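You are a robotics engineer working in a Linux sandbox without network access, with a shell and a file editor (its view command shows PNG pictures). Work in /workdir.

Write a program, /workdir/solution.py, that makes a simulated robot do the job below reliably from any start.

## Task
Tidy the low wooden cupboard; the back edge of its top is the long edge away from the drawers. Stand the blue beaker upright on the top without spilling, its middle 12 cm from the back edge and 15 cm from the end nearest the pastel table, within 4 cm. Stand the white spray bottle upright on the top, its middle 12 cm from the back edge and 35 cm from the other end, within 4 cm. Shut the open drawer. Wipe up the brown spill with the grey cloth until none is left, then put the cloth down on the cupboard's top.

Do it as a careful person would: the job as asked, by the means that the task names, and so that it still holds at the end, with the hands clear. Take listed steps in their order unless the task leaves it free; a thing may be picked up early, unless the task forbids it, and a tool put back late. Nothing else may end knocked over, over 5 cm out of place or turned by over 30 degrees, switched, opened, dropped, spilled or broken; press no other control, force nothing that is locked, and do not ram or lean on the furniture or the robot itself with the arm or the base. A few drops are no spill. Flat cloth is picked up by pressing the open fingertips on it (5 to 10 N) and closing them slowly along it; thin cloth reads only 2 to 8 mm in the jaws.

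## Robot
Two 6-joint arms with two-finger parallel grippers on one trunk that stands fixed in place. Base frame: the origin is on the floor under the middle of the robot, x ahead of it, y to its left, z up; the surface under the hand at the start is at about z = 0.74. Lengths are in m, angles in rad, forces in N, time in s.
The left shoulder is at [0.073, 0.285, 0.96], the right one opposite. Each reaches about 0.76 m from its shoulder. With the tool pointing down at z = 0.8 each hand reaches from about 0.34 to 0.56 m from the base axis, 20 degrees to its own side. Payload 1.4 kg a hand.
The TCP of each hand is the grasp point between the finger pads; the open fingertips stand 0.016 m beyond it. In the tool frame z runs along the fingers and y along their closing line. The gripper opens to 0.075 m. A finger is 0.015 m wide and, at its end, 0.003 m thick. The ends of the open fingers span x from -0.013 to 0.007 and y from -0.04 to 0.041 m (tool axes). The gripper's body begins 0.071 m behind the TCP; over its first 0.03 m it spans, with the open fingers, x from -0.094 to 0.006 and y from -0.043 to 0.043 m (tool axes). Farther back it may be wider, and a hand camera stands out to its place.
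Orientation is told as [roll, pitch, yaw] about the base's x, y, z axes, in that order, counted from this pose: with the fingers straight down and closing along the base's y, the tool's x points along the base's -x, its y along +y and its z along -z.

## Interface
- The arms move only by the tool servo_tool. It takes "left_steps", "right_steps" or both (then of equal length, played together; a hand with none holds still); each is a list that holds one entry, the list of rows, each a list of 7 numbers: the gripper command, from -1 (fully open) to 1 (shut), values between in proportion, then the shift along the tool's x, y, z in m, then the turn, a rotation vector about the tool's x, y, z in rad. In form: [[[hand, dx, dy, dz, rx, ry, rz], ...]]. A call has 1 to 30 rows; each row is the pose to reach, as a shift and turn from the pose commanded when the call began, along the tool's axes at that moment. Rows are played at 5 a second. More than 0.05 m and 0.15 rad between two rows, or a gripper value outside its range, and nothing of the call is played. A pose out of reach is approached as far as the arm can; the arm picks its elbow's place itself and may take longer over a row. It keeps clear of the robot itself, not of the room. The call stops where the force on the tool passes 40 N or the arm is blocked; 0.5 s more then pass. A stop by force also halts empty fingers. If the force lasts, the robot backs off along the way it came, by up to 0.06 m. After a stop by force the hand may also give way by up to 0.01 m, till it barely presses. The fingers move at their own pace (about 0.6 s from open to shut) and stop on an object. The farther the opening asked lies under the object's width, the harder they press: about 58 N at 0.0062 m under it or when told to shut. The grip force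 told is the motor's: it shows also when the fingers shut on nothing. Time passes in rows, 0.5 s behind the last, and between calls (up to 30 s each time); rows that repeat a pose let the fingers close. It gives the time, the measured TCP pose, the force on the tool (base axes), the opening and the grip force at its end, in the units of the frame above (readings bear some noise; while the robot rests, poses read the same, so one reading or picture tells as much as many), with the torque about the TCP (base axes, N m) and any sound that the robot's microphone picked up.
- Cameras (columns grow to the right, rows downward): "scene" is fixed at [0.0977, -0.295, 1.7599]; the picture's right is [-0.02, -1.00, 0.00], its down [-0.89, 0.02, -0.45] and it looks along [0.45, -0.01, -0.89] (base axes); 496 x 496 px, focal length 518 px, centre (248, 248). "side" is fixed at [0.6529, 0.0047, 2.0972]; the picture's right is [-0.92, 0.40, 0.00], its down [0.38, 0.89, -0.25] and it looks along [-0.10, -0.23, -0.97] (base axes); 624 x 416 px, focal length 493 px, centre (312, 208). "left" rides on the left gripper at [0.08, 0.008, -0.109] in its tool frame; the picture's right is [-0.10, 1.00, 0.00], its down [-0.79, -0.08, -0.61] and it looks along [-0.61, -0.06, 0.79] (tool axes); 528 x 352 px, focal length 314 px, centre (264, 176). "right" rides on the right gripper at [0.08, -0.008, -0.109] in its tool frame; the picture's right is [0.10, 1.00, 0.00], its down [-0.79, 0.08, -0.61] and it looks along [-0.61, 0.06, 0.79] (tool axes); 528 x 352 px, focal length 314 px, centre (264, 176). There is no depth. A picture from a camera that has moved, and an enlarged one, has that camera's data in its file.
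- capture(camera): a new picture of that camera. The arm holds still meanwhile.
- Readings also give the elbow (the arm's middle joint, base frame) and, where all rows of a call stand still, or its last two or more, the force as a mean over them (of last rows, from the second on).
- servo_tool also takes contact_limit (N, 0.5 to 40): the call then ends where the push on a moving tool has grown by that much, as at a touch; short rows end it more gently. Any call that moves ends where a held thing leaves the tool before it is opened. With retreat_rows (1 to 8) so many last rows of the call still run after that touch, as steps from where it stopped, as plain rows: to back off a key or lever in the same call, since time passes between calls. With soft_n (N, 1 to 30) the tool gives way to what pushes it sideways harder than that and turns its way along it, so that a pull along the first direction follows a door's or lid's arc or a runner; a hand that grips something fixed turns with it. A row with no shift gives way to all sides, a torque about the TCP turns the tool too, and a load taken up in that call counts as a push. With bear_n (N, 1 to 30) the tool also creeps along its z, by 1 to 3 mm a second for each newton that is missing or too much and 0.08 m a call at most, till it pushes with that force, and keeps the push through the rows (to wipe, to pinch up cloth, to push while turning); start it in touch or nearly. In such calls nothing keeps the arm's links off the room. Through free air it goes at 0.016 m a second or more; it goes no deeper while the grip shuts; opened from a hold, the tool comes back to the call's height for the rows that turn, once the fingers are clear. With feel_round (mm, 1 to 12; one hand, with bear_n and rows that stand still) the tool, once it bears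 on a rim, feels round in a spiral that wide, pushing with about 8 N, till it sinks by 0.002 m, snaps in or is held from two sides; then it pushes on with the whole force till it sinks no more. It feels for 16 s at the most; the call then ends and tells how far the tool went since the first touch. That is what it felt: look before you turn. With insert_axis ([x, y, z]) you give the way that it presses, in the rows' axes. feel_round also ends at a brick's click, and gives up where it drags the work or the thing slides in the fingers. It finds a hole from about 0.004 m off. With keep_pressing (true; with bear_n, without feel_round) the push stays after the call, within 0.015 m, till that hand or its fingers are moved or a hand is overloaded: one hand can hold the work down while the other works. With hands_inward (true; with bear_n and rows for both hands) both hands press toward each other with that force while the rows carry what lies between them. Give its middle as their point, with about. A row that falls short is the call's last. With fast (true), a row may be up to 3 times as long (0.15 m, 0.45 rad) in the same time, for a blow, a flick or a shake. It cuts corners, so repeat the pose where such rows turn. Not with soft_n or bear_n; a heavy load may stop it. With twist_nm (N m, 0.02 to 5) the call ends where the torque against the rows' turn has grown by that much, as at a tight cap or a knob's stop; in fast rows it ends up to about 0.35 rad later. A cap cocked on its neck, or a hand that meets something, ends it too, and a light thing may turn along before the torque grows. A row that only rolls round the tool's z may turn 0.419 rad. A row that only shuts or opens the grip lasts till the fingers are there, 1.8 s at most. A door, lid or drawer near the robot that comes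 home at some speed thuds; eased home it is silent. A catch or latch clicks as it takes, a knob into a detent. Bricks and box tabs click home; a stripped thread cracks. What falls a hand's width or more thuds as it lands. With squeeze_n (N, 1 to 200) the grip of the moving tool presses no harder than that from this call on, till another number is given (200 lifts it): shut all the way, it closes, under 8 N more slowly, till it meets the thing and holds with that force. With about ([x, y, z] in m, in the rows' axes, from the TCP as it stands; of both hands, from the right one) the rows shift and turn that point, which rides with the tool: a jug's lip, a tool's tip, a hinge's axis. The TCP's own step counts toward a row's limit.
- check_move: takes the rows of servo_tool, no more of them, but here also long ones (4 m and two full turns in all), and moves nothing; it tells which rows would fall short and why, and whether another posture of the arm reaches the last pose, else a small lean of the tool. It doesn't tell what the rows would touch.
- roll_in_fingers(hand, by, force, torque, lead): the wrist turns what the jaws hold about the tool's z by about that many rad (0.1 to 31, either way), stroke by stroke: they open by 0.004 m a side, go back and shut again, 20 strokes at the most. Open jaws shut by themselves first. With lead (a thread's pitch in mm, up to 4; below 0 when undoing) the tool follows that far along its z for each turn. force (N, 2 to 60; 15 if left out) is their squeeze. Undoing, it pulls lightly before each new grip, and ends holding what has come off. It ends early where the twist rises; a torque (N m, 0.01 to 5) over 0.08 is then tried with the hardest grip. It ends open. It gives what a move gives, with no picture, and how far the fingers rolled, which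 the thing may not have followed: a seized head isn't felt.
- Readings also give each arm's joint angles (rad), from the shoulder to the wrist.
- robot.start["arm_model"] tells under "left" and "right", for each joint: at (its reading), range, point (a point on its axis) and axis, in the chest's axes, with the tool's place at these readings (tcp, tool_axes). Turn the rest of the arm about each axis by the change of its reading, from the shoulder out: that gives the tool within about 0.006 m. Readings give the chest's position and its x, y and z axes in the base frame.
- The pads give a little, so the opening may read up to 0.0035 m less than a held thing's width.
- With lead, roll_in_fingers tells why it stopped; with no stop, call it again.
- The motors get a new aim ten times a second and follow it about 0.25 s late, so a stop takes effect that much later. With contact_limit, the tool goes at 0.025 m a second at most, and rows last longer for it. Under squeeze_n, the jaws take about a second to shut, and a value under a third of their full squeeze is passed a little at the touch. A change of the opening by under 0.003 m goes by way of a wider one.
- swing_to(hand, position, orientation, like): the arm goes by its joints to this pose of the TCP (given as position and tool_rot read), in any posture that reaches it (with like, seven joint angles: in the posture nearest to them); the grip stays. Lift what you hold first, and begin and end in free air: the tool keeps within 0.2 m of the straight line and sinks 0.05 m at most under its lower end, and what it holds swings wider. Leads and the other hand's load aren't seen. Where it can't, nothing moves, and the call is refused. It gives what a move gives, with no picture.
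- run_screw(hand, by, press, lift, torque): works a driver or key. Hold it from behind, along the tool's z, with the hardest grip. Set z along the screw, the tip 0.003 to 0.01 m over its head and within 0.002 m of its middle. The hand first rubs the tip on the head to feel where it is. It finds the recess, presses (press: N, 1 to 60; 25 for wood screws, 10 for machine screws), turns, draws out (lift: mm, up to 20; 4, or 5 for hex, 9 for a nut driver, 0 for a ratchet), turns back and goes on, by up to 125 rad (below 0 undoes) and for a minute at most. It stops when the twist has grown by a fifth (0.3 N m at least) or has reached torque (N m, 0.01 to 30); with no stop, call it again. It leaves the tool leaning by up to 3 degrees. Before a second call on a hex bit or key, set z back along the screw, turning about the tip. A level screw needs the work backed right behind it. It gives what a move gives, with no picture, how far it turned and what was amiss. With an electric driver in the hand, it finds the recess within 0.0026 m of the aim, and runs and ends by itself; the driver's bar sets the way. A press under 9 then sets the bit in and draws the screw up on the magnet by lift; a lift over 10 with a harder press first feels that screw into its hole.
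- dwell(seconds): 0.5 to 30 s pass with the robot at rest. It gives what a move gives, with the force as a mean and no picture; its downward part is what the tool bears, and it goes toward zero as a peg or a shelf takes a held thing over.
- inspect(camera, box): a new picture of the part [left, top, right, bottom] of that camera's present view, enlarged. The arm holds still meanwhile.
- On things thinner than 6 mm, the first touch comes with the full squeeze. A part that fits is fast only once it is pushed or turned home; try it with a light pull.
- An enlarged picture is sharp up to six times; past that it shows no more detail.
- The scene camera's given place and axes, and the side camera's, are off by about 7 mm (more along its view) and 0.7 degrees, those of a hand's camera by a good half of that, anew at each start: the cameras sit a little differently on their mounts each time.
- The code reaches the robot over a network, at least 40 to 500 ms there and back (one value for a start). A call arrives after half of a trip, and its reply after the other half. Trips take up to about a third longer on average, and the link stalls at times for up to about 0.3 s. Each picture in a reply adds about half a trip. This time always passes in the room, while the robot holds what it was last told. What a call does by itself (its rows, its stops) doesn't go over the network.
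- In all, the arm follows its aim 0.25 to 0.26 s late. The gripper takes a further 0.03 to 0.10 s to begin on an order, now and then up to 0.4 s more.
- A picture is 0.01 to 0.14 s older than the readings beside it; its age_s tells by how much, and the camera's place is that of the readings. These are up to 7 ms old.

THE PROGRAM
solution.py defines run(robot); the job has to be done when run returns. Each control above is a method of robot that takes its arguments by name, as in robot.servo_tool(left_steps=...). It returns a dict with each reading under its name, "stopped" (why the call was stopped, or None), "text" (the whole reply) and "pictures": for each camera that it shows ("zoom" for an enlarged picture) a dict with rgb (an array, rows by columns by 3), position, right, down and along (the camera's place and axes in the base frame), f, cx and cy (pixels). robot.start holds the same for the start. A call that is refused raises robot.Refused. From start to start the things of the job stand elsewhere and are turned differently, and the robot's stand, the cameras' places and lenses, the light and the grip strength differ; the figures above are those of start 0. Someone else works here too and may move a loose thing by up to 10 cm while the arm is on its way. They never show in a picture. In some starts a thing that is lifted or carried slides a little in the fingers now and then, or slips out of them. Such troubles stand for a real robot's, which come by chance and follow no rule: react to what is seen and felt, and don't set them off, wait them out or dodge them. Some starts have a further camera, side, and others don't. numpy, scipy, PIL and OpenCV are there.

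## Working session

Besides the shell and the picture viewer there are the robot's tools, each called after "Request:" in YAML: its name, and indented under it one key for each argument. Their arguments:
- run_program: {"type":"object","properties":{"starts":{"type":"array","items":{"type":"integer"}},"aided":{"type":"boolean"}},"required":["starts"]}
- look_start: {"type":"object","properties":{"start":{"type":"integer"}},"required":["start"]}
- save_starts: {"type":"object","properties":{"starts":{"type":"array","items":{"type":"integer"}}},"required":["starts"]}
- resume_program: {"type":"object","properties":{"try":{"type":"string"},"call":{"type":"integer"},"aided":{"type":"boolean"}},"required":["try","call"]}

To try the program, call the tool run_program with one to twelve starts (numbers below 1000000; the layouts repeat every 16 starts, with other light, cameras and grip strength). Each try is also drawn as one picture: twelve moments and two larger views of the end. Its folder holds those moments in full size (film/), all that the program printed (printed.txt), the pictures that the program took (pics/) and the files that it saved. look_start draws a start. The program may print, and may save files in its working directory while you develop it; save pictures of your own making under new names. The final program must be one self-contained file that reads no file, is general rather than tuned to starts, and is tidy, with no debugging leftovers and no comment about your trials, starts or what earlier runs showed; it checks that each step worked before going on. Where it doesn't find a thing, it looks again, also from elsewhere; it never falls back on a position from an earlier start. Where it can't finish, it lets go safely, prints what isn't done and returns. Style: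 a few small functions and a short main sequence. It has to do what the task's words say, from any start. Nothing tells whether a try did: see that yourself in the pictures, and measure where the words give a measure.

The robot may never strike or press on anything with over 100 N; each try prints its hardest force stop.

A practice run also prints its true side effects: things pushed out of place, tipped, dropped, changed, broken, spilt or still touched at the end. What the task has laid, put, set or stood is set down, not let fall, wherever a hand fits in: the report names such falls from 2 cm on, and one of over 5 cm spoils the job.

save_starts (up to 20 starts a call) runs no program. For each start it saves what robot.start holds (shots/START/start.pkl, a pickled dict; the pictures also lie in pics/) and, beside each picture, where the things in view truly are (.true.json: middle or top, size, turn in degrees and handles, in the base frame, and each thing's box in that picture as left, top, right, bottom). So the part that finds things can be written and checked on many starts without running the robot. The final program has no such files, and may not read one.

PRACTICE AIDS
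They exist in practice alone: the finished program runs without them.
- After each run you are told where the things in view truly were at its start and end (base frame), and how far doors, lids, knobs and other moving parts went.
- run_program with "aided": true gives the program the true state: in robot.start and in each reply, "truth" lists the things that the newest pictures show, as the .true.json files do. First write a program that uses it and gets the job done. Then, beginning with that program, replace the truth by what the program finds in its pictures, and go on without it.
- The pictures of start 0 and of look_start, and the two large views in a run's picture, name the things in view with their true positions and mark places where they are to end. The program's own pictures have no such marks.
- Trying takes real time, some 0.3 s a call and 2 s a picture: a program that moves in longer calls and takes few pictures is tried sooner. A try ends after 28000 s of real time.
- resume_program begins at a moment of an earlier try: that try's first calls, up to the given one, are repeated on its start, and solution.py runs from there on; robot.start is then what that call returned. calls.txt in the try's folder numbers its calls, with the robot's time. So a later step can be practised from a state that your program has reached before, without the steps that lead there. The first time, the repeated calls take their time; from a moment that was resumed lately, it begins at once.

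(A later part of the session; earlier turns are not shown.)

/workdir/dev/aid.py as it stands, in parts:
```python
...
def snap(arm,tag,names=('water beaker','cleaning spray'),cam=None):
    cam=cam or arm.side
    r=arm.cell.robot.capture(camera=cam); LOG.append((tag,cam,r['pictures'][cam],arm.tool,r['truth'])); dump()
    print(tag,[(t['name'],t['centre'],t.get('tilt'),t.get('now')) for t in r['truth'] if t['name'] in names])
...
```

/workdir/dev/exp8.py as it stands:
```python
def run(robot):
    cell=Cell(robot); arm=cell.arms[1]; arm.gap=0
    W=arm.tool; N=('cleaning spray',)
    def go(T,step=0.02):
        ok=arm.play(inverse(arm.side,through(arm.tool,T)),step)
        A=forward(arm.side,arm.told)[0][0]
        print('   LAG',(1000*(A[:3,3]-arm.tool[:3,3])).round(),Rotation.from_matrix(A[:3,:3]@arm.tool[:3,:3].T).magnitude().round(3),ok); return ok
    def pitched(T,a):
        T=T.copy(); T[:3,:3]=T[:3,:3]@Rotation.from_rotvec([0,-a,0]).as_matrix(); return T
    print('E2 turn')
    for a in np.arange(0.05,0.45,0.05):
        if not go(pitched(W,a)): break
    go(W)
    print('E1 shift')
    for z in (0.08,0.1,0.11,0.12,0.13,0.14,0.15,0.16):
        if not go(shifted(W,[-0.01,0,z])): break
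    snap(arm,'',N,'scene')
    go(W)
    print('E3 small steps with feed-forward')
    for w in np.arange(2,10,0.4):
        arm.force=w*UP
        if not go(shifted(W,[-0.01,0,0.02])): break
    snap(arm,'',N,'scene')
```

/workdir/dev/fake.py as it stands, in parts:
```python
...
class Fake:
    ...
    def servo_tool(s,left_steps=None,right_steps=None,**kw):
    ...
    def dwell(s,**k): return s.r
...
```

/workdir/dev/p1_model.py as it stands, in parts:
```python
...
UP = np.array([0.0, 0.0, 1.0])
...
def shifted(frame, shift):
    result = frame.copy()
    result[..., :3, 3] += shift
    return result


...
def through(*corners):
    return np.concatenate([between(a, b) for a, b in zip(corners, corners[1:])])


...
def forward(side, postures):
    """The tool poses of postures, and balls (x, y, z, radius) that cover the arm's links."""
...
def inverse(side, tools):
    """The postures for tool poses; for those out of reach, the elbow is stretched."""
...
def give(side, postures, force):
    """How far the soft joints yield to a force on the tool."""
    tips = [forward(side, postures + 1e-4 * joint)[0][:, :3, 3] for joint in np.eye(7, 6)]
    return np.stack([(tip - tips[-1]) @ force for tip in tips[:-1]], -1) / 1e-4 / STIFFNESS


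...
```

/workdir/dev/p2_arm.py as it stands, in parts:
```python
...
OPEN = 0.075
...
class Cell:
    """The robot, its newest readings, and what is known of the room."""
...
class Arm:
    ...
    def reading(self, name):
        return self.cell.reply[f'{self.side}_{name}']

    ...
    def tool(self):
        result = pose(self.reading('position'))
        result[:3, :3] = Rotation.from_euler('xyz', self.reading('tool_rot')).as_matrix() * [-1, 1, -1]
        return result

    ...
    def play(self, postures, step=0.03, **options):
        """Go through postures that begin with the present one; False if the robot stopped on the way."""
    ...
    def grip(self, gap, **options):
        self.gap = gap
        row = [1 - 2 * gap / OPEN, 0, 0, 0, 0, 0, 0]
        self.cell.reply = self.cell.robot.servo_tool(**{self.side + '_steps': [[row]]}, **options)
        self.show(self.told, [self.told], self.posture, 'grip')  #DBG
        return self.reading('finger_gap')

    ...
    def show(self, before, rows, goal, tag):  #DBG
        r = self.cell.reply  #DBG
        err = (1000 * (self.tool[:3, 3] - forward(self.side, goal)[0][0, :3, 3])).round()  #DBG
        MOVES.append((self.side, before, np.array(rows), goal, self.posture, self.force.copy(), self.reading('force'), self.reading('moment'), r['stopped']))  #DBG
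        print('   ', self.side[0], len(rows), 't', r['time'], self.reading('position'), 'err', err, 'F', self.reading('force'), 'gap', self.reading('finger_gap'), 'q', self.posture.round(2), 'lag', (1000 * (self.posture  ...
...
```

Request:
resume_program:
  try: "010_start0"
  call: 48
  aided: true

```text
start 0: the program crashed; ended at 59 s after 1 calls; force stops 0; side effects: cleaner is still touched; picture: runs/013_start0/film.png
truly, at the start (base frame, m): water beaker middle [0.464, -0.585, 0.805], turned 99.0 degrees; low cupboard top top [0.506, -0.364, 0.74], turned -135.0 degrees; cleaning spray middle [0.787, -0.207, 0.875], turned 121.0 degrees; top low cupboard drawer middle [0.371, -0.23, 0.355], slid to 0.1 (shut 0.0, open 0.365); dusting rag middle [0.637, -0.102, 0.743]; sponge middle [0.385, -0.421, 0.756]; left low cupboard door middle [0.496, -0.039, 0.61], turned to 0.0 degrees (shut 0.0, open 108.0); right low cupboard door middle [0.181, -0.355, 0.61], turned to 0.0 degrees (shut 0.0, open 108.0)
truly, at the end (base frame, m): water beaker middle [0.379, -0.632, 0.805], turned 75.0 degrees; low cupboard top top [0.506, -0.364, 0.74], turned -135.0 degrees; cleaning spray middle [0.788, -0.206, 0.875], turned 121.0 degrees; top low cupboard drawer middle [0.371, -0.23, 0.355], slid to 0.1 (shut 0.0, open 0.365); dusting rag middle [0.637, -0.102, 0.743]; cleaning spray trigger middle [0.808, -0.237, 0.965], turned to -0.0 degrees (shut 0.0, open 20.0); left low cupboard door middle [0.496, -0.039, 0.61], turned to 0.0 degrees (shut 0.0, open 108.0)
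truly, parts that move: top low cupboard drawer slides from 0 (shut) to 365 (open) mm: 100 at the start, 100 to 100 on the way, 100 at the end; left low cupboard door turns from 0 (shut) to 108 (open) degrees: 0 at the start, 0 to 0 on the way, 0 at the end; right low cupboard door turns from 0 (shut) to 108 (open) degrees: 0 at the start, 0 to 0 on the way, 0 at the end; cleaning spray trigger turns from 0 (shut) to 20 (open) degrees: -0 at the start, -0 to -0 on the way, -0 at the end
E2 turn
    r 1 t 59.1 [0.7855, -0.2039, 0.9147] err [ 1. -1.  0.] F [-5.8, -0.6, 3.2] gap 0.0588 q [ 0.13  1.2   1.1  -0.83  0.01  0.  ] lag [-2. -7. -3. 24.  3.  0.]   
Traceback (most recent call last):
  File "solution.py", line 398, in run
    if not go(pitched(W,a)): break
           ~~^^^^^^^^^^^^^^
  File "solution.py", line 393, in go
    print('   LAG',(1000*(A[:3,3]-arm.tool[:3,3])).round(),Rotation.from_matrix(A[:3,:3]@arm.tool[:3,:3].T).magnitude().round(3),ok); return ok
                                                           ^^^^^^^^^^^^^^^^^^^^^^^^^^^^^^^^^^^^^^^^^^^^^^^^^^^^^^^^^^^^^^^^^^
AttributeError: 'float' object has no attribute 'round'
```

```bash
cd /workdir/dev; cut -c1-190 ../runs/013_start0/printed.txt
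```

```text
E2 turn
    r 1 t 59.1 [0.7855, -0.2039, 0.9147] err [ 1. -1.  0.] F [-5.8, -0.6, 3.2] gap 0.0588 q [ 0.13  1.2   1.1  -0.83  0.01  0.  ] lag [-2. -7. -3. 24.  3.  0.]   
Traceback (most recent call last):
  File "solution.py", line 398, in run
    if not go(pitched(W,a)): break
           ~~^^^^^^^^^^^^^^
  File "solution.py", line 393, in go
    print('   LAG',(1000*(A[:3,3]-arm.tool[:3,3])).round(),Rotation.from_matrix(A[:3,:3]@arm.tool[:3,:3].T).magnitude().round(3),ok); return ok
                                                           ^^^^^^^^^^^^^^^^^^^^^^^^^^^^^^^^^^^^^^^^^^^^^^^^^^^^^^^^^^^^^^^^^^
AttributeError: 'float' object has no attribute 'round'
```

```bash
cd /workdir/dev; sed -i 's/Rotation.from_matrix(A\[:3,:3\]@arm.tool\[:3,:3\].T).magnitude().round(3)/round(Rotation.from_matrix(A[:3,:3]@arm.tool[:3,:3].T).magnitude(),3)/' exp8.py; cat p1_model.py p2_arm.py aid.py exp8.py > ../solution.py
```

```text
(no output)
```

Request:
resume_program:
  try: "010_start0"
  call: 48
  aided: true

```text
start 0: the program ran to its end; ended at 80 s after 20 calls; force stops 0; side effects: cleaner is still touched; picture: runs/014_start0/film.png
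truly, at the start (base frame, m): water beaker middle [0.464, -0.585, 0.805], turned 99.0 degrees; low cupboard top top [0.506, -0.364, 0.74], turned -135.0 degrees; cleaning spray middle [0.787, -0.207, 0.875], turned 121.0 degrees; top low cupboard drawer middle [0.371, -0.23, 0.355], slid to 0.1 (shut 0.0, open 0.365); dusting rag middle [0.637, -0.102, 0.743]; sponge middle [0.385, -0.421, 0.756]; left low cupboard door middle [0.496, -0.039, 0.61], turned to 0.0 degrees (shut 0.0, open 108.0); right low cupboard door middle [0.181, -0.355, 0.61], turned to 0.0 degrees (shut 0.0, open 108.0)
truly, at the end (base frame, m): water beaker middle [0.379, -0.632, 0.805], turned 75.0 degrees; low cupboard top top [0.506, -0.364, 0.74], turned -135.0 degrees; cleaning spray middle [0.773, -0.208, 0.878], turned 124.0 degrees; top low cupboard drawer middle [0.371, -0.23, 0.355], slid to 0.1 (shut 0.0, open 0.365); dusting rag middle [0.637, -0.102, 0.743]; cleaning spray trigger middle [0.813, -0.234, 0.962], turned to -0.0 degrees (shut 0.0, open 20.0); left low cupboard door middle [0.496, -0.039, 0.61], turned to 0.0 degrees (shut 0.0, open 108.0)
truly, parts that move: top low cupboard drawer slides from 0 (shut) to 365 (open) mm: 100 at the start, 100 to 100 on the way, 100 at the end; left low cupboard door turns from 0 (shut) to 108 (open) degrees: 0 at the start, 0 to 0 on the way, 0 at the end; right low cupboard door turns from 0 (shut) to 108 (open) degrees: 0 at the start, 0 to 0 on the way, 0 at the end; cleaning spray trigger turns from 0 (shut) to 20 (open) degrees: -0 at the start, -0 to -0 on the way, -0 at the end
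.]   
   LAG [-1.  3. -4.] 0.052 True
E1 shift
    r 5 t 70.1 [0.7686, -0.208, 0.923] err [ -6.  -5. -71.] F [8.8, 0.8, -7.9] gap 0.0546 q [ 0.13  1.05  1.19 -0.58  0.   -0.02] lag [ -4.  62.  36.  46.   0. -27.]   
   LAG [ 6.  5. 71.] 0.146 True
    r 2 t 71.7 [0.7644, -0.2089, 0.9191] err [-11.  -6. -95.] F [1.1, 0.0, -1.5] gap 0.0546 q [ 0.13  1.03  1.18 -0.5   0.   -0.03] lag [ -4.  72.  62.  64.   0. -34.]  stopped in row 2 (right hand): the arm was blocked; the commanded pose is now the measured one ['stops so far: 1', 'stopped in row 2 (right hand): the arm was blocked; the commanded pose is now the measured one']
   LAG [-0. -0.  1.] 0.001 False
 [('cleaning spray', [0.76, -0.212, 0.878], 8, None)]
    r 4 t 73.3 [0.7827, -0.2026, 0.9211] err [-2.  1.  7.] F [-12.0, -0.4, 1.9] gap 0.0539 q [ 0.13  1.16  1.12 -0.76  0.    0.  ] lag [  2. -28.  22.  15.  -2.  -2.]   ['stops so far: 1']
   LAG [ 2. -1. -7.] 0.007 True
E3 small steps with feed-forward
    r 3 t 74.6 [0.7747, -0.2045, 0.925] err [-0. -1. -9.] F [5.0, 0.9, -4.1] gap 0.0535 q [ 0.13  1.12  1.19 -0.79  0.   -0.  ] lag [-0. 36. 16. 30. -2. -9.]   ['stops so far: 1']
   LAG [ 3.  2. 39.] 0.08 True
    r 1 t 75.5 [0.7743, -0.2043, 0.9257] err [-1. -1. -9.] F [7.6, 1.8, -6.5] gap 0.0535 q [ 0.13  1.11  1.2  -0.79  0.   -0.  ] lag [-0. 33. 21. 44. -2. -9.]   ['stops so far: 1']
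   LAG [ 4.  1. 44.] 0.1 True
    r 1 t 76.3 [0.7742, -0.2041, 0.9262] err [-1. -1. -8.] F [8.0, 1.1, -7.4] gap 0.0535 q [ 0.13  1.11  1.2  -0.79 -0.   -0.  ] lag [ 1. 36. 22. 54. -4. -9.]   ['stops so far: 1']
   LAG [ 4.  1. 50.] 0.114 True
    r 1 t 77.2 [0.774, -0.2041, 0.9261] err [-1. -1. -8.] F [3.1, 0.4, -5.9] gap 0.0535 q [ 0.13  1.11  1.2  -0.79 -0.   -0.01] lag [  1.  38.  26.  66.  -4. -11.]   ['stops so far: 1']
   LAG [ 5.  1. 56.] 0.13 True
    r 1 t 78.0 [0.7741, -0.2046, 0.9271] err [-1. -1. -7.] F [9.8, 1.3, -7.9] gap 0.0535 q [ 0.13  1.11  1.2  -0.79 -0.   -0.  ] lag [-0. 41. 30. 75. -6. -9.]   ['stops so far: 1']
   LAG [ 5.  2. 61.] 0.146 True
    r 1 t 79.4 [0.7737, -0.2044, 0.9225] err [ -1.  -1. -12.] F [0.3, 0.1, 0.1] gap 0.0535 q [ 0.13  1.11  1.2  -0.78 -0.   -0.  ] lag [ 1. 49. 32. 88. -6. -9.]  stopped in row 1 (right hand): the arm was blocked; the commanded pose is now the measured one ['stops so far: 2', 'stopped in row 1 (right hand): the arm was blocked; the commanded pose is now the measured one']
   LAG [-0.  0.  0.] 0.002 False
 [('cleaning spray', [0.773, -0.208, 0.878], 13, None)]
```

```bash
cd /workdir/dev; cut -c1-190 ../runs/014_start0/printed.txt
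```

```text
E2 turn
    r 1 t 59.1 [0.7855, -0.2039, 0.9147] err [ 1. -1.  0.] F [-5.8, -0.6, 3.2] gap 0.0588 q [ 0.13  1.2   1.1  -0.83  0.01  0.  ] lag [-2. -7. -3. 24.  3.  0.]   
   LAG [-1.  1. -0.] 0.013 True
    r 1 t 60.0 [0.7853, -0.2037, 0.9155] err [ 0. -0.  1.] F [-3.8, 0.2, 2.8] gap 0.0584 q [ 0.13  1.23  1.1  -0.9   0.01  0.01] lag [ -2. -10.  -0.  21.   5.   4.]   
   LAG [-0.  0. -1.] 0.012 True
    r 1 t 60.8 [0.7841, -0.2034, 0.9168] err [-1. -0.  3.] F [-9.8, -1.7, 3.8] gap 0.058 q [ 0.13  1.26  1.1  -1.    0.01  0.01] lag [ -0. -10.  11.  -2.   6.   5.]   
   LAG [ 1.  0. -3.] 0.007 True
    r 1 t 61.7 [0.7836, -0.2037, 0.9173] err [-1. -0.  3.] F [-9.3, -0.9, 4.3] gap 0.0576 q [ 0.13  1.29  1.09 -1.06  0.01  0.01] lag [ -2. -12.  15.  -5.   4.   4.]   
   LAG [ 1.  0. -3.] 0.006 True
    r 1 t 62.7 [0.7834, -0.204, 0.9177] err [-2. -1.  3.] F [-14.7, -1.1, 5.4] gap 0.0572 q [ 0.13  1.33  1.06 -1.13  0.01  0.01] lag [ -2. -15.  19.  -6.   6.   6.]   
   LAG [ 2.  1. -3.] 0.008 True
    r 1 t 63.5 [0.7835, -0.2039, 0.9184] err [-2. -1.  4.] F [-10.3, -1.1, 6.1] gap 0.0568 q [ 0.13  1.37  1.02 -1.18  0.01  0.01] lag [ -2. -17.  21.  -8.   8.   8.]   
   LAG [ 2.  1. -4.] 0.01 True
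    r 1 t 64.9 [0.7845, -0.2027, 0.9194] err [-1.  1.  5.] F [-1.8, 0.3, 1.9] gap 0.0565 q [ 0.13  1.42  0.96 -1.23  0.01  0.02] lag [-2. -9.  5. -6.  8. 10.]   
   LAG [ 1. -1. -5.] 0.016 True
    r 1 t 65.8 [0.7843, -0.2022, 0.92] err [-1.  1.  6.] F [2.7, 0.7, 0.3] gap 0.0563 q [ 0.13  1.47  0.91 -1.26  0.01  0.02] lag [ -0. -19.  19.  -5.   8.  10.]   
   LAG [ 1. -1. -6.] 0.014 True
    r 7 t 68.0 [0.7865, -0.2066, 0.9185] err [ 1. -3.  4.] F [2.3, 0.8, 0.4] gap 0.0552 q [ 0.13  1.2   1.1  -0.83  0.01 -0.02] lag [ -4.  14.  -2. -55.   5. -27.]   
   LAG [-1.  3. -4.] 0.052 True
E1 shift
    r 5 t 70.1 [0.7686, -0.208, 0.923] err [ -6.  -5. -71.] F [8.8, 0.8, -7.9] gap 0.0546 q [ 0.13  1.05  1.19 -0.58  0.   -0.02] lag [ -4.  62.  36.  46.   0. -27.]   
   LAG [ 6.  5. 71.] 0.146 True
    r 2 t 71.7 [0.7644, -0.2089, 0.9191] err [-11.  -6. -95.] F [1.1, 0.0, -1.5] gap 0.0546 q [ 0.13  1.03  1.18 -0.5   0.   -0.03] lag [ -4.  72.  62.  64.   0. -34.]  stopped in row 2 (rig
   LAG [-0. -0.  1.] 0.001 False
 [('cleaning spray', [0.76, -0.212, 0.878], 8, None)]
    r 4 t 73.3 [0.7827, -0.2026, 0.9211] err [-2.  1.  7.] F [-12.0, -0.4, 1.9] gap 0.0539 q [ 0.13  1.16  1.12 -0.76  0.    0.  ] lag [  2. -28.  22.  15.  -2.  -2.]   ['stops so far: 1']
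   LAG [ 2. -1. -7.] 0.007 True
E3 small steps with feed-forward
    r 3 t 74.6 [0.7747, -0.2045, 0.925] err [-0. -1. -9.] F [5.0, 0.9, -4.1] gap 0.0535 q [ 0.13  1.12  1.19 -0.79  0.   -0.  ] lag [-0. 36. 16. 30. -2. -9.]   ['stops so far: 1']
   LAG [ 3.  2. 39.] 0.08 True
    r 1 t 75.5 [0.7743, -0.2043, 0.9257] err [-1. -1. -9.] F [7.6, 1.8, -6.5] gap 0.0535 q [ 0.13  1.11  1.2  -0.79  0.   -0.  ] lag [-0. 33. 21. 44. -2. -9.]   ['stops so far: 1']
   LAG [ 4.  1. 44.] 0.1 True
    r 1 t 76.3 [0.7742, -0.2041, 0.9262] err [-1. -1. -8.] F [8.0, 1.1, -7.4] gap 0.0535 q [ 0.13  1.11  1.2  -0.79 -0.   -0.  ] lag [ 1. 36. 22. 54. -4. -9.]   ['stops so far: 1']
   LAG [ 4.  1. 50.] 0.114 True
    r 1 t 77.2 [0.774, -0.2041, 0.9261] err [-1. -1. -8.] F [3.1, 0.4, -5.9] gap 0.0535 q [ 0.13  1.11  1.2  -0.79 -0.   -0.01] lag [  1.  38.  26.  66.  -4. -11.]   ['stops so far: 1']
   LAG [ 5.  1. 56.] 0.13 True
    r 1 t 78.0 [0.7741, -0.2046, 0.9271] err [-1. -1. -7.] F [9.8, 1.3, -7.9] gap 0.0535 q [ 0.13  1.11  1.2  -0.79 -0.   -0.  ] lag [-0. 41. 30. 75. -6. -9.]   ['stops so far: 1']
   LAG [ 5.  2. 61.] 0.146 True
    r 1 t 79.4 [0.7737, -0.2044, 0.9225] err [ -1.  -1. -12.] F [0.3, 0.1, 0.1] gap 0.0535 q [ 0.13  1.11  1.2  -0.78 -0.   -0.  ] lag [ 1. 49. 32. 88. -6. -9.]  stopped in row 1 (right hand
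   LAG [-0.  0.  0.] 0.002 False
 [('cleaning spray', [0.773, -0.208, 0.878], 13, None)]
```

```bash
cd /workdir/dev; tail -6 ../runs/010_start1/calls.txt; tail -5 ../runs/010_start10/calls.txt; cat > exp8.py <<'EOF'
def run(robot):
    cell=Cell(robot); arm=max(cell.arms,key=lambda a:a.reading('grip_force')); arm.gap=0
    W=arm.tool; N=('cleaning spray',)
    arm.force=7.0*UP
    ok=arm.play(inverse(arm.side,through(arm.tool,shifted(W,0.03*UP))),0.02); snap(arm,'ok %s'%ok,N,'scene')
    arm.grip(OPEN); print('RISE',(1000*(arm.tool[:3,3]-W[:3,3])).round(), (arm.posture-inverse(arm.side,W)[0]).round(3))
EOF
cat p1_model.py p2_arm.py aid.py exp8.py > ../solution.py
```

```text
51 71.7 s capture
52 73.4 s servo_tool
53 73.5 s capture
54 76.1 s servo_tool
55 77.2 s servo_tool
56 78.7 s servo_tool
48 68.0 s capture
49 69.8 s servo_tool
50 70.0 s capture
51 72.7 s servo_tool
52 74.5 s servo_tool
```

Request:
resume_program:
  try: "010_start0"
  call: 48
  aided: true

```text
start 0: the program ran to its end; ended at 62 s after 3 calls; force stops 0; side effects: none; picture: runs/015_start0/film.png
truly, at the start (base frame, m): water beaker middle [0.464, -0.585, 0.805], turned 99.0 degrees; low cupboard top top [0.506, -0.364, 0.74], turned -135.0 degrees; cleaning spray middle [0.787, -0.207, 0.875], turned 121.0 degrees; top low cupboard drawer middle [0.371, -0.23, 0.355], slid to 0.1 (shut 0.0, open 0.365); dusting rag middle [0.637, -0.102, 0.743]; sponge middle [0.385, -0.421, 0.756]; left low cupboard door middle [0.496, -0.039, 0.61], turned to 0.0 degrees (shut 0.0, open 108.0); right low cupboard door middle [0.181, -0.355, 0.61], turned to 0.0 degrees (shut 0.0, open 108.0)
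truly, at the end (base frame, m): water beaker middle [0.379, -0.632, 0.805], turned 75.0 degrees; low cupboard top top [0.506, -0.364, 0.74], turned -135.0 degrees; cleaning spray middle [0.786, -0.206, 0.875], turned 121.0 degrees; top low cupboard drawer middle [0.371, -0.23, 0.355], slid to 0.1 (shut 0.0, open 0.365); dusting rag middle [0.637, -0.102, 0.743]; cleaning spray trigger middle [0.805, -0.238, 0.965], turned to -0.0 degrees (shut 0.0, open 20.0); left low cupboard door middle [0.496, -0.039, 0.61], turned to 0.0 degrees (shut 0.0, open 108.0)
truly, parts that move: top low cupboard drawer slides from 0 (shut) to 365 (open) mm: 100 at the start, 100 to 100 on the way, 100 at the end; left low cupboard door turns from 0 (shut) to 108 (open) degrees: 0 at the start, 0 to 0 on the way, 0 at the end; right low cupboard door turns from 0 (shut) to 108 (open) degrees: 0 at the start, 0 to 0 on the way, 0 at the end; cleaning spray trigger turns from 0 (shut) to 20 (open) degrees: -0 at the start, -0 to -0 on the way, -0 at the end
    r 7 t 60.9 [0.7851, -0.2048, 0.9159] err [  0.  -2. -28.] F [1.3, 1.2, -1.1] gap 0.0583 q [ 0.13  1.17  1.09 -0.73  0.01 -0.01] lag [ -2. 115.  35. 148.   3. -11.]  stopped in row 7 (right hand): the arm was blocked; the commanded pose is now the measured one ['stops so far: 1', 'stopped in row 7 (right hand): the arm was blocked; the commanded pose is now the measured one']
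ok False [('cleaning spray', [0.786, -0.206, 0.875], 0, None)]
    r 1 t 62.2 [0.7851, -0.2049, 0.916] err [-0. -0. -1.] F [4.0, 1.2, -1.3] gap 0.075 q [ 0.13  1.17  1.09 -0.73  0.01 -0.01] lag [ 0. -2.  0.  0.  2.  0.] grip  ['stops so far: 1']
RISE [ 0. -2.  2.] [-0.002 -0.014 -0.006  0.042  0.005 -0.011]
```

Request:
resume_program:
  try: "010_start1"
  call: 53
  aided: true

```text
start 1: the program ran to its end; ended at 72 s after 3 calls; force stops 0; side effects: none; picture: runs/016_start1/film.png
truly, at the start (base frame, m): water beaker middle [0.697, 0.473, 0.805], turned 16.0 degrees; low cupboard top top [0.506, 0.435, 0.74], turned -45.0 degrees; cleaning spray middle [0.355, 0.828, 0.875], turned -115.0 degrees; top low cupboard drawer middle [0.371, 0.301, 0.355], slid to 0.1 (shut 0.0, open 0.365); dusting rag middle [0.243, 0.566, 0.743]; sponge middle [0.595, 0.241, 0.756]; left low cupboard door middle [0.181, 0.425, 0.61], turned to 0.0 degrees (shut 0.0, open 108.0); right low cupboard door middle [0.496, 0.11, 0.61], turned to 0.0 degrees (shut 0.0, open 108.0)
truly, at the end (base frame, m): water beaker middle [0.821, 0.31, 0.805], turned 55.0 degrees; low cupboard top top [0.506, 0.435, 0.74], turned -45.0 degrees; cleaning spray middle [0.355, 0.821, 0.875], turned -117.0 degrees; top low cupboard drawer middle [0.371, 0.301, 0.355], slid to 0.1 (shut 0.0, open 0.365); dusting rag middle [0.243, 0.566, 0.743]; cleaning spray trigger middle [0.373, 0.853, 0.966], turned to -0.0 degrees (shut 0.0, open 20.0)
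truly, parts that move: top low cupboard drawer slides from 0 (shut) to 365 (open) mm: 100 at the start, 100 to 100 on the way, 100 at the end; left low cupboard door turns from 0 (shut) to 108 (open) degrees: 0 at the start, 0 to 0 on the way, 0 at the end; right low cupboard door turns from 0 (shut) to 108 (open) degrees: 0 at the start, 0 to 0 on the way, 0 at the end; cleaning spray trigger turns from 0 (shut) to 20 (open) degrees: -0 at the start, -0 to -0 on the way, -0 at the end
    l 6 t 70.8 [0.3493, 0.8228, 0.9011] err [  0.  -2. -29.] F [-0.3, -1.0, -0.6] gap 0.0462 q [ 1.07  0.76  1.95 -1.09  0.01 -0.05] lag [ -1. 100.  32. 172.  -2.   2.]  stopped in row 6 (left hand): the arm was blocked; the commanded pose is now the measured one ['stops so far: 1', 'stopped in row 6 (left hand): the arm was blocked; the commanded pose is now the measured one']
ok False [('cleaning spray', [0.362, 0.823, 0.876], 4, None)]
    l 1 t 72.1 [0.3497, 0.8226, 0.9011] err [ 0. -0. -1.] F [0.3, 0.5, -0.1] gap 0.0751 q [ 1.07  0.76  1.95 -1.09  0.01 -0.05] lag [ 0.  0.  0.  0. -2. -2.] grip  ['stops so far: 1']
RISE [ 1. -2.  1.] [-0.001 -0.04  -0.002  0.091 -0.004 -0.001]
```

```bash
cd /workdir/dev; cat > exp8.py <<'EOF'
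def run(robot):
    cell=Cell(robot); arm=max(cell.arms,key=lambda a:a.reading('grip_force')); arm.gap=0
    W=arm.tool; N=('cleaning spray',); s=arm.side
    q0=inverse(s,W); q1=inverse(s,shifted(W,0.03*UP))
    for w in (7,7,7,9,9,9):
        top=(q1+give(s,q1,w*UP))[0]
        rows=np.vstack([np.linspace(arm.told,top,6)[1:],[top]*20,np.linspace(top,q0[0],6)[1:]])
        steps=np.linalg.inv(forward(s,arm.told)[0])@forward(s,rows)[0]
        table=np.column_stack([np.ones(30),steps[:,:3,3],Rotation.from_matrix(steps[:,:3,:3]).as_rotvec()])
        cell.reply=robot.servo_tool(**{s+'_steps':[table.tolist()]}); arm.show(arm.told,rows,q0[0],w); arm.told=arm.posture if cell.reply['stopped'] else rows[-1]
        snap(arm,'',N,'scene')
EOF
cat p1_model.py p2_arm.py aid.py exp8.py > ../solution.py
```

```text
(no output)
```

Request:
resume_program:
  try: "010_start0"
  call: 48
  aided: true

```text
start 0: the program ran to its end; ended at 100 s after 12 calls; force stops 0; side effects: cleaner is still touched; picture: runs/017_start0/film.png
truly, at the start (base frame, m): water beaker middle [0.464, -0.585, 0.805], turned 99.0 degrees; low cupboard top top [0.506, -0.364, 0.74], turned -135.0 degrees; cleaning spray middle [0.787, -0.207, 0.875], turned 121.0 degrees; top low cupboard drawer middle [0.371, -0.23, 0.355], slid to 0.1 (shut 0.0, open 0.365); dusting rag middle [0.637, -0.102, 0.743]; sponge middle [0.385, -0.421, 0.756]; left low cupboard door middle [0.496, -0.039, 0.61], turned to 0.0 degrees (shut 0.0, open 108.0); right low cupboard door middle [0.181, -0.355, 0.61], turned to 0.0 degrees (shut 0.0, open 108.0)
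truly, at the end (base frame, m): water beaker middle [0.379, -0.632, 0.805], turned 75.0 degrees; low cupboard top top [0.506, -0.364, 0.74], turned -135.0 degrees; cleaning spray middle [0.785, -0.203, 0.877], turned 122.0 degrees; top low cupboard drawer middle [0.371, -0.23, 0.355], slid to 0.1 (shut 0.0, open 0.365); dusting rag middle [0.637, -0.102, 0.743]; cleaning spray trigger middle [0.812, -0.234, 0.965], turned to -0.0 degrees (shut 0.0, open 20.0); left low cupboard door middle [0.496, -0.039, 0.61], turned to 0.0 degrees (shut 0.0, open 108.0)
truly, parts that move: top low cupboard drawer slides from 0 (shut) to 365 (open) mm: 100 at the start, 100 to 100 on the way, 100 at the end; left low cupboard door turns from 0 (shut) to 108 (open) degrees: 0 at the start, 0 to 0 on the way, 0 at the end; right low cupboard door turns from 0 (shut) to 108 (open) degrees: 0 at the start, 0 to 0 on the way, 0 at the end; cleaning spray trigger turns from 0 (shut) to 20 (open) degrees: -0 at the start, -0 to -0 on the way, -0 at the end
    r 30 t 65.0 [0.7842, -0.2038, 0.9153] err [-1. -1.  1.] F [-4.9, -0.5, 1.2] gap 0.0584 q [ 0.13  1.17  1.1  -0.74  0.01 -0.01] lag [ -2. -14.   5.  28.   6. -13.] 7  
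 [('cleaning spray', [0.785, -0.206, 0.875], 1, None)]
    r 30 t 71.9 [0.7833, -0.2044, 0.9147] err [-2. -1.  0.] F [-10.7, -0.2, 4.3] gap 0.0581 q [ 0.13  1.17  1.12 -0.77  0.01 -0.01] lag [ -2. -12.  15.   2.   6. -13.] 7  
 [('cleaning spray', [0.785, -0.205, 0.875], 1, None)]
    r 30 t 78.7 [0.7834, -0.2045, 0.9154] err [-2. -1.  1.] F [3.7, 0.4, 0.3] gap 0.058 q [ 0.13  1.17  1.12 -0.76  0.01 -0.01] lag [ -2. -17.  15.  16.   8. -13.] 7  
 [('cleaning spray', [0.784, -0.206, 0.875], 1, None)]
    r 30 t 85.7 [0.7844, -0.2031, 0.917] err [-1.  0.  3.] F [-4.7, 0.5, 0.8] gap 0.0579 q [ 0.13  1.18  1.1  -0.76  0.01 -0.  ] lag [ -2. -10.   5.   9.   8.  -9.] 9  
 [('cleaning spray', [0.786, -0.204, 0.876], 3, None)]
    r 30 t 92.6 [0.7846, -0.2014, 0.9166] err [-0.  2.  2.] F [-2.3, 0.6, 2.5] gap 0.0575 q [ 0.13  1.18  1.1  -0.76  0.01 -0.01] lag [  3.  -9.   1.  15.   3. -14.] 9  
 [('cleaning spray', [0.786, -0.203, 0.876], 4, None)]
    r 30 t 99.4 [0.7843, -0.2025, 0.9171] err [-1.  1.  3.] F [-11.7, -1.0, 5.3] gap 0.057 q [ 0.13  1.17  1.1  -0.75  0.02 -0.  ] lag [ -0. -14.   3.  23.  10.  -9.] 9  
 [('cleaning spray', [0.785, -0.203, 0.877], 5, None)]
```

```bash
cd /workdir/dev; cut -c1-190 ../runs/017_start0/printed.txt; ls ../runs/017_start0/film
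```

```text
    r 30 t 65.0 [0.7842, -0.2038, 0.9153] err [-1. -1.  1.] F [-4.9, -0.5, 1.2] gap 0.0584 q [ 0.13  1.17  1.1  -0.74  0.01 -0.01] lag [ -2. -14.   5.  28.   6. -13.] 7  
 [('cleaning spray', [0.785, -0.206, 0.875], 1, None)]
    r 30 t 71.9 [0.7833, -0.2044, 0.9147] err [-2. -1.  0.] F [-10.7, -0.2, 4.3] gap 0.0581 q [ 0.13  1.17  1.12 -0.77  0.01 -0.01] lag [ -2. -12.  15.   2.   6. -13.] 7  
 [('cleaning spray', [0.785, -0.205, 0.875], 1, None)]
    r 30 t 78.7 [0.7834, -0.2045, 0.9154] err [-2. -1.  1.] F [3.7, 0.4, 0.3] gap 0.058 q [ 0.13  1.17  1.12 -0.76  0.01 -0.01] lag [ -2. -17.  15.  16.   8. -13.] 7  
 [('cleaning spray', [0.784, -0.206, 0.875], 1, None)]
    r 30 t 85.7 [0.7844, -0.2031, 0.917] err [-1.  0.  3.] F [-4.7, 0.5, 0.8] gap 0.0579 q [ 0.13  1.18  1.1  -0.76  0.01 -0.  ] lag [ -2. -10.   5.   9.   8.  -9.] 9  
 [('cleaning spray', [0.786, -0.204, 0.876], 3, None)]
    r 30 t 92.6 [0.7846, -0.2014, 0.9166] err [-0.  2.  2.] F [-2.3, 0.6, 2.5] gap 0.0575 q [ 0.13  1.18  1.1  -0.76  0.01 -0.01] lag [  3.  -9.   1.  15.   3. -14.] 9  
 [('cleaning spray', [0.786, -0.203, 0.876], 4, None)]
    r 30 t 99.4 [0.7843, -0.2025, 0.9171] err [-1.  1.  3.] F [-11.7, -1.0, 5.3] gap 0.057 q [ 0.13  1.17  1.1  -0.75  0.02 -0.  ] lag [ -0. -14.   3.  23.  10.  -9.] 9  
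 [('cleaning spray', [0.785, -0.203, 0.877], 5, None)]
00_58s.png
01_65s.png
02_65s.png
03_72s.png
04_79s.png
05_79s.png
06_86s.png
07_86s.png
08_93s.png
09_100s.png
10_100s.png
11_100s.png
```

```bash
cd /workdir/dev; cat > exp8.py <<'EOF'
def run(robot):
    cell=Cell(robot); arm=max(cell.arms,key=lambda a:a.reading('grip_force')); arm.gap=0
    W=arm.tool; N=('cleaning spray',); s=arm.side
    q0=inverse(s,W); q1=inverse(s,shifted(W,0.03*UP))
    for w in (8.5,):
        top=(q1+give(s,q1,w*UP))[0]
        rows=np.vstack([np.linspace(arm.told,top,7)[1:],[top]*14])
        steps=np.linalg.inv(forward(s,arm.told)[0])@forward(s,rows)[0]
        table=np.column_stack([np.r_[np.ones(14),-np.ones(6)],steps[:,:3,3],Rotation.from_matrix(steps[:,:3,:3]).as_rotvec()])
        cell.reply=robot.servo_tool(**{s+'_steps':[table.tolist()]}); arm.show(arm.told,rows,q0[0],w); arm.told=arm.posture if cell.reply['stopped'] else rows[-1]
        cell.reply=robot.dwell(seconds=2)
        snap(arm,'',N,'scene')
EOF
cat p1_model.py p2_arm.py aid.py exp8.py > ../solution.py
```

```text
(no output)
```

Request:
resume_program:
  try: "010_start0"
  call: 48
  aided: true

```text
start 0: the program ran to its end; ended at 66 s after 3 calls; force stops 0; side effects: cleaner is still touched; picture: runs/018_start0/film.png
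truly, at the start (base frame, m): water beaker middle [0.464, -0.585, 0.805], turned 99.0 degrees; low cupboard top top [0.506, -0.364, 0.74], turned -135.0 degrees; cleaning spray middle [0.787, -0.207, 0.875], turned 121.0 degrees; top low cupboard drawer middle [0.371, -0.23, 0.355], slid to 0.1 (shut 0.0, open 0.365); dusting rag middle [0.637, -0.102, 0.743]; sponge middle [0.385, -0.421, 0.756]; left low cupboard door middle [0.496, -0.039, 0.61], turned to 0.0 degrees (shut 0.0, open 108.0); right low cupboard door middle [0.181, -0.355, 0.61], turned to 0.0 degrees (shut 0.0, open 108.0)
truly, at the end (base frame, m): water beaker middle [0.379, -0.632, 0.805], turned 75.0 degrees; low cupboard top top [0.506, -0.364, 0.74], turned -135.0 degrees; cleaning spray middle [0.801, -0.171, 0.877], turned 93.0 degrees; top low cupboard drawer middle [0.371, -0.23, 0.355], slid to 0.1 (shut 0.0, open 0.365); dusting rag middle [0.637, -0.102, 0.743]; cleaning spray trigger middle [0.807, -0.212, 0.965], turned to -0.0 degrees (shut 0.0, open 20.0)
truly, parts that move: top low cupboard drawer slides from 0 (shut) to 365 (open) mm: 100 at the start, 100 to 100 on the way, 100 at the end; left low cupboard door turns from 0 (shut) to 108 (open) degrees: 0 at the start, 0 to 0 on the way, 0 at the end; right low cupboard door turns from 0 (shut) to 108 (open) degrees: 0 at the start, 0 to 0 on the way, 0 at the end; cleaning spray trigger turns from 0 (shut) to 20 (open) degrees: -0 at the start, -0 to -0 on the way, -0 at the end
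    r 20 t 63.6 [0.7897, -0.1968, 0.9728] err [ 5.  7. 59.] F [2.6, 1.2, -0.8] gap 0.075 q [ 0.14  1.13  1.06 -0.78  0.02 -0.02] lag [  5.  84.  13. 137.  17. -25.] 8.5 stopped in row 20 (right hand): the arm was blocked (hand on something outside); the commanded pose is now the measured one ['stops so far: 1', 'stopped in row 20 (right hand): the arm was blocked (hand on something outside); the commanded pose is now the measured one']
 [('cleaning spray', [0.801, -0.171, 0.877], 3, None)]
```

```bash
cd /workdir/dev; cat > exp8.py <<'EOF'
def run(robot):
    cell=Cell(robot); arm=max(cell.arms,key=lambda a:a.reading('grip_force')); arm.gap=0
    W=arm.tool; N=('cleaning spray',); s=arm.side
    q0=inverse(s,W)
    for w,over in ((2,0),(4,0),(5,0),(6,0),(7,0),(8,0),(9,0),(10,0),(11,0),(9,3)):
        top=(q0+give(s,q0,w*UP))[0]; hi=(q0+give(s,q0,(w+over)*UP))[0]
        rows=np.vstack([np.linspace(arm.told,hi,7)[1:],np.linspace(hi,top,4),[top]*12])
        steps=np.linalg.inv(forward(s,arm.told)[0])@forward(s,rows)[0]
        table=np.column_stack([np.ones(len(rows)),steps[:,:3,3],Rotation.from_matrix(steps[:,:3,:3]).as_rotvec()])
        cell.reply=r=robot.servo_tool(**{s+'_steps':[table.tolist()]}); arm.told=arm.posture if cell.reply['stopped'] else rows[-1]
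        print(w,over,'lead',(forward(s,top)[0][0,:3,3]-W[:3,3]).round(3),{k:v for k,v in r.items() if 'mean' in k and k.startswith(s)},bool(r['stopped']),arm.tool[:3,3]-W[:3,3],(arm.posture-q0[0]).round(3))
        arm.play(inverse(s,through(arm.tool,W)),0.02)
    snap(arm,'',N,'scene')
EOF
cat p1_model.py p2_arm.py aid.py exp8.py > ../solution.py
```

```text
(no output)
```

Request:
resume_program:
  try: "010_start0"
  call: 48
  aided: true

```text
start 0: the program ran to its end; ended at 122 s after 21 calls; force stops 0; side effects: cleaner is still touched; picture: runs/019_start0/film.png
truly, at the start (base frame, m): water beaker middle [0.464, -0.585, 0.805], turned 99.0 degrees; low cupboard top top [0.506, -0.364, 0.74], turned -135.0 degrees; cleaning spray middle [0.787, -0.207, 0.875], turned 121.0 degrees; top low cupboard drawer middle [0.371, -0.23, 0.355], slid to 0.1 (shut 0.0, open 0.365); dusting rag middle [0.637, -0.102, 0.743]; sponge middle [0.385, -0.421, 0.756]; left low cupboard door middle [0.496, -0.039, 0.61], turned to 0.0 degrees (shut 0.0, open 108.0); right low cupboard door middle [0.181, -0.355, 0.61], turned to 0.0 degrees (shut 0.0, open 108.0)
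truly, at the end (base frame, m): water beaker middle [0.379, -0.632, 0.805], turned 75.0 degrees; low cupboard top top [0.506, -0.364, 0.74], turned -135.0 degrees; cleaning spray middle [0.786, -0.205, 0.876], turned 122.0 degrees; top low cupboard drawer middle [0.371, -0.23, 0.355], slid to 0.1 (shut 0.0, open 0.365); dusting rag middle [0.637, -0.102, 0.743]; cleaning spray trigger middle [0.807, -0.238, 0.965], turned to -0.0 degrees (shut 0.0, open 20.0); left low cupboard door middle [0.496, -0.039, 0.61], turned to 0.0 degrees (shut 0.0, open 108.0)
truly, parts that move: top low cupboard drawer slides from 0 (shut) to 365 (open) mm: 100 at the start, 100 to 100 on the way, 100 at the end; left low cupboard door turns from 0 (shut) to 108 (open) degrees: 0 at the start, 0 to 0 on the way, 0 at the end; right low cupboard door turns from 0 (shut) to 108 (open) degrees: 0 at the start, 0 to 0 on the way, 0 at the end; cleaning spray trigger turns from 0 (shut) to 20 (open) degrees: -0 at the start, -0 to -0 on the way, -0 at the end
.0589 q [ 0.13  1.18  1.1  -0.78  0.01  0.  ] lag [-2. -2.  1. -5.  3. -1.]   ['stops so far: 2']
6 0 lead [0.004 0.001 0.09 ] {'right_mean force': [-0.43, -0.27, -5.44]} True [ 0.0001 -0.0004  0.0014] [-0.002 -0.002  0.001 -0.005  0.003 -0.001]
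    r 1 t 83.6 [0.7852, -0.2037, 0.916] err [ 0. -0.  2.] F [1.7, -0.1, -2.1] gap 0.0586 q [ 0.13  1.18  1.1  -0.78  0.01  0.  ] lag [-2. -2.  1. -5.  3. -1.]   ['stops so far: 3']
7 0 lead [0.003 0.    0.105] {'right_mean force': [0.84, -0.16, -7.19]} True [-0.0001 -0.0007  0.0016] [-0.002 -0.002  0.005 -0.013  0.003 -0.002]
    r 1 t 90.0 [0.7849, -0.203, 0.9157] err [-0.  0.  1.] F [5.6, -0.1, -1.2] gap 0.0585 q [ 0.13  1.18  1.1  -0.78  0.01  0.  ] lag [ -0.  -2.   5. -13.   1.  -2.]   ['stops so far: 4']
8 0 lead [0.002 0.    0.12 ] {'right_mean force': [-4.23, -0.72, -7.49]} True [-0.0001 -0.0004  0.0021] [-0.    -0.002  0.005 -0.013  0.005 -0.009]
    r 1 t 96.5 [0.7847, -0.2032, 0.9165] err [-0.  0.  2.] F [1.9, -1.4, -1.6] gap 0.0582 q [ 0.13  1.18  1.1  -0.78  0.01 -0.  ] lag [ -0.  -2.   5. -13.   3.  -7.]   ['stops so far: 5']
9 0 lead [0.    0.    0.135] {'right_mean force': [1.46, 0.14, -9.43]} True [ 0.     -0.0003  0.003 ] [-0.    -0.003  0.003 -0.012  0.006 -0.014]
    r 1 t 102.9 [0.785, -0.204, 0.9169] err [-0. -1.  3.] F [7.9, 1.0, -0.8] gap 0.0582 q [ 0.13  1.18  1.1  -0.78  0.01 -0.01] lag [ -2.  -2.   5. -13.   5. -13.]   ['stops so far: 6']
10 0 lead [-0.002 -0.     0.15 ] {'right_mean force': [0.79, 0.43, -11.12]} True [-0.0013 -0.0004  0.0034] [-0.    -0.005  0.019 -0.036  0.005 -0.013]
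    r 1 t 109.3 [0.7835, -0.2038, 0.9174] err [-2. -1.  3.] F [-2.5, 0.1, -1.6] gap 0.0581 q [ 0.13  1.18  1.12 -0.81  0.01 -0.01] lag [ -0.  -7.  21. -34.   3. -11.]   ['stops so far: 7']
11 0 lead [-0.005 -0.001  0.165] {'right_mean force': [-0.87, 0.03, -10.65]} True [-0.0025 -0.0019  0.0047] [-0.002 -0.009  0.031 -0.052  0.001 -0.006]
    r 1 t 115.8 [0.7838, -0.205, 0.9179] err [-1. -2.  4.] F [-10.9, -1.5, 0.6] gap 0.0574 q [ 0.13  1.18  1.12 -0.79  0.01  0.  ] lag [ -2. -10.  17. -20.   1.  -4.]   ['stops so far: 8']
9 3 lead [0.    0.    0.135] {'right_mean force': [3.92, 0.67, -9.19]} True [-0.0022 -0.001   0.0049] [-0.002 -0.016  0.024 -0.022  0.005 -0.004]
    r 1 t 122.2 [0.784, -0.2028, 0.9185] err [-1.  1.  4.] F [-10.5, -1.3, 1.0] gap 0.0575 q [ 0.13  1.18  1.11 -0.79  0.01  0.  ] lag [ -0.  -9.  12. -15.   3.  -2.]   ['stops so far: 9']
 [('cleaning spray', [0.786, -0.205, 0.876], 1, None)]
```

```bash
cd /workdir/dev; grep -v '^    r' ../runs/019_start0/printed.txt | cut -c1-230
```

```text
2 0 lead [0.003 0.    0.03 ] {'right_mean force': [-4.57, -0.57, -0.5]} False [ 0.     -0.0012  0.002 ] [-0.002 -0.003  0.001 -0.001  0.003 -0.001]
4 0 lead [0.004 0.001 0.06 ] {'right_mean force': [1.98, 0.48, -2.55]} True [ 0.0005 -0.0017  0.0011] [-0.004 -0.002 -0.002  0.002  0.003 -0.001]
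5 0 lead [0.004 0.001 0.075] {'right_mean force': [-5.31, -0.87, -3.89]} True [ 0.     -0.0003  0.0012] [-0.002  0.     0.001 -0.005  0.003 -0.001]
6 0 lead [0.004 0.001 0.09 ] {'right_mean force': [-0.43, -0.27, -5.44]} True [ 0.0001 -0.0004  0.0014] [-0.002 -0.002  0.001 -0.005  0.003 -0.001]
7 0 lead [0.003 0.    0.105] {'right_mean force': [0.84, -0.16, -7.19]} True [-0.0001 -0.0007  0.0016] [-0.002 -0.002  0.005 -0.013  0.003 -0.002]
8 0 lead [0.002 0.    0.12 ] {'right_mean force': [-4.23, -0.72, -7.49]} True [-0.0001 -0.0004  0.0021] [-0.    -0.002  0.005 -0.013  0.005 -0.009]
9 0 lead [0.    0.    0.135] {'right_mean force': [1.46, 0.14, -9.43]} True [ 0.     -0.0003  0.003 ] [-0.    -0.003  0.003 -0.012  0.006 -0.014]
10 0 lead [-0.002 -0.     0.15 ] {'right_mean force': [0.79, 0.43, -11.12]} True [-0.0013 -0.0004  0.0034] [-0.    -0.005  0.019 -0.036  0.005 -0.013]
11 0 lead [-0.005 -0.001  0.165] {'right_mean force': [-0.87, 0.03, -10.65]} True [-0.0025 -0.0019  0.0047] [-0.002 -0.009  0.031 -0.052  0.001 -0.006]
9 3 lead [0.    0.    0.135] {'right_mean force': [3.92, 0.67, -9.19]} True [-0.0022 -0.001   0.0049] [-0.002 -0.016  0.024 -0.022  0.005 -0.004]
 [('cleaning spray', [0.786, -0.205, 0.876], 1, None)]
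```

```bash
cd /workdir/dev; sed -i 's/for w,over in .*/for w,over in ((8,0),(10,0),(11,0),(12,0),(13,0),(11.5,2.5),(12.5,2)):/; s/        arm.play(inverse(s,through(arm.tool,W)),0.02)/        arm.play(inverse(s,through(arm.tool,W)),0.02); MOVES.clear()/' exp8.py; sed -i 's/^def run(robot):/def run(robot):\n    Arm.show=lambda *a:None/' exp8.py; cat p1_model.py p2_arm.py aid.py exp8.py > ../solution.py
```

```text
(no output)
```

Request:
resume_program:
  try: "010_start0"
  call: 48
  aided: true

```text
start 0: the program ran to its end; ended at 105 s after 15 calls; force stops 0; side effects: cleaner is still touched; picture: runs/020_start0/film.png
truly, at the start (base frame, m): water beaker middle [0.464, -0.585, 0.805], turned 99.0 degrees; low cupboard top top [0.506, -0.364, 0.74], turned -135.0 degrees; cleaning spray middle [0.787, -0.207, 0.875], turned 121.0 degrees; top low cupboard drawer middle [0.371, -0.23, 0.355], slid to 0.1 (shut 0.0, open 0.365); dusting rag middle [0.637, -0.102, 0.743]; sponge middle [0.385, -0.421, 0.756]; left low cupboard door middle [0.496, -0.039, 0.61], turned to 0.0 degrees (shut 0.0, open 108.0); right low cupboard door middle [0.181, -0.355, 0.61], turned to 0.0 degrees (shut 0.0, open 108.0)
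truly, at the end (base frame, m): water beaker middle [0.379, -0.632, 0.805], turned 75.0 degrees; low cupboard top top [0.506, -0.364, 0.74], turned -135.0 degrees; cleaning spray middle [0.79, -0.205, 0.879], turned 125.0 degrees; top low cupboard drawer middle [0.371, -0.23, 0.355], slid to 0.1 (shut 0.0, open 0.365); dusting rag middle [0.637, -0.102, 0.743]; cleaning spray trigger middle [0.829, -0.235, 0.963], turned to -0.0 degrees (shut 0.0, open 20.0)
truly, parts that move: top low cupboard drawer slides from 0 (shut) to 365 (open) mm: 100 at the start, 100 to 100 on the way, 100 at the end; left low cupboard door turns from 0 (shut) to 108 (open) degrees: 0 at the start, 0 to 0 on the way, 0 at the end; right low cupboard door turns from 0 (shut) to 108 (open) degrees: 0 at the start, 0 to 0 on the way, 0 at the end; cleaning spray trigger turns from 0 (shut) to 20 (open) degrees: -0 at the start, -0 to -0 on the way, -0 at the end
8 0 lead [0.002 0.    0.12 ] {'right_mean force': [-10.04, -1.32, -5.47]} True [ 0.0012 -0.0008  0.0021] [-0.002  0.004 -0.009 -0.001  0.005 -0.009]
10 0 lead [-0.002 -0.     0.15 ] {'right_mean force': [8.78, 1.02, -11.38]} True [ 0.0005 -0.0008  0.0034] [-0.002  0.002  0.001 -0.026  0.001 -0.009]
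11 0 lead [-0.005 -0.001  0.165] {'right_mean force': [-0.9, -0.13, -10.74]} True [-0.0007  0.0001  0.0043] [-0.     0.     0.014 -0.045  0.003 -0.009]
12 0 lead [-0.008 -0.001  0.179] {'right_mean force': [8.16, 1.03, -11.47]} True [-0.0027 -0.0006  0.0072] [-0.    -0.01   0.034 -0.064  0.003 -0.011]
13 0 lead [-0.011 -0.001  0.194] {'right_mean force': [1.93, 0.23, -9.2]} True [-0.0066 -0.002   0.0268] [-0.002 -0.052  0.078 -0.111 -0.001 -0.002]
11.5 2.5 lead [-0.006 -0.001  0.172] {'right_mean force': [1.8, 0.16, -8.37]} True [0.0015 0.0002 0.0126] [-0.    -0.012 -0.006 -0.006  0.003 -0.009]
12.5 2 lead [-0.009 -0.001  0.187] {'right_mean force': [-6.92, -0.81, -7.04]} True [-0.0051 -0.0018  0.0438] [-0.002 -0.07   0.068 -0.106  0.001 -0.002]
 [('cleaning spray', [0.79, -0.205, 0.879], 12, None)]
```

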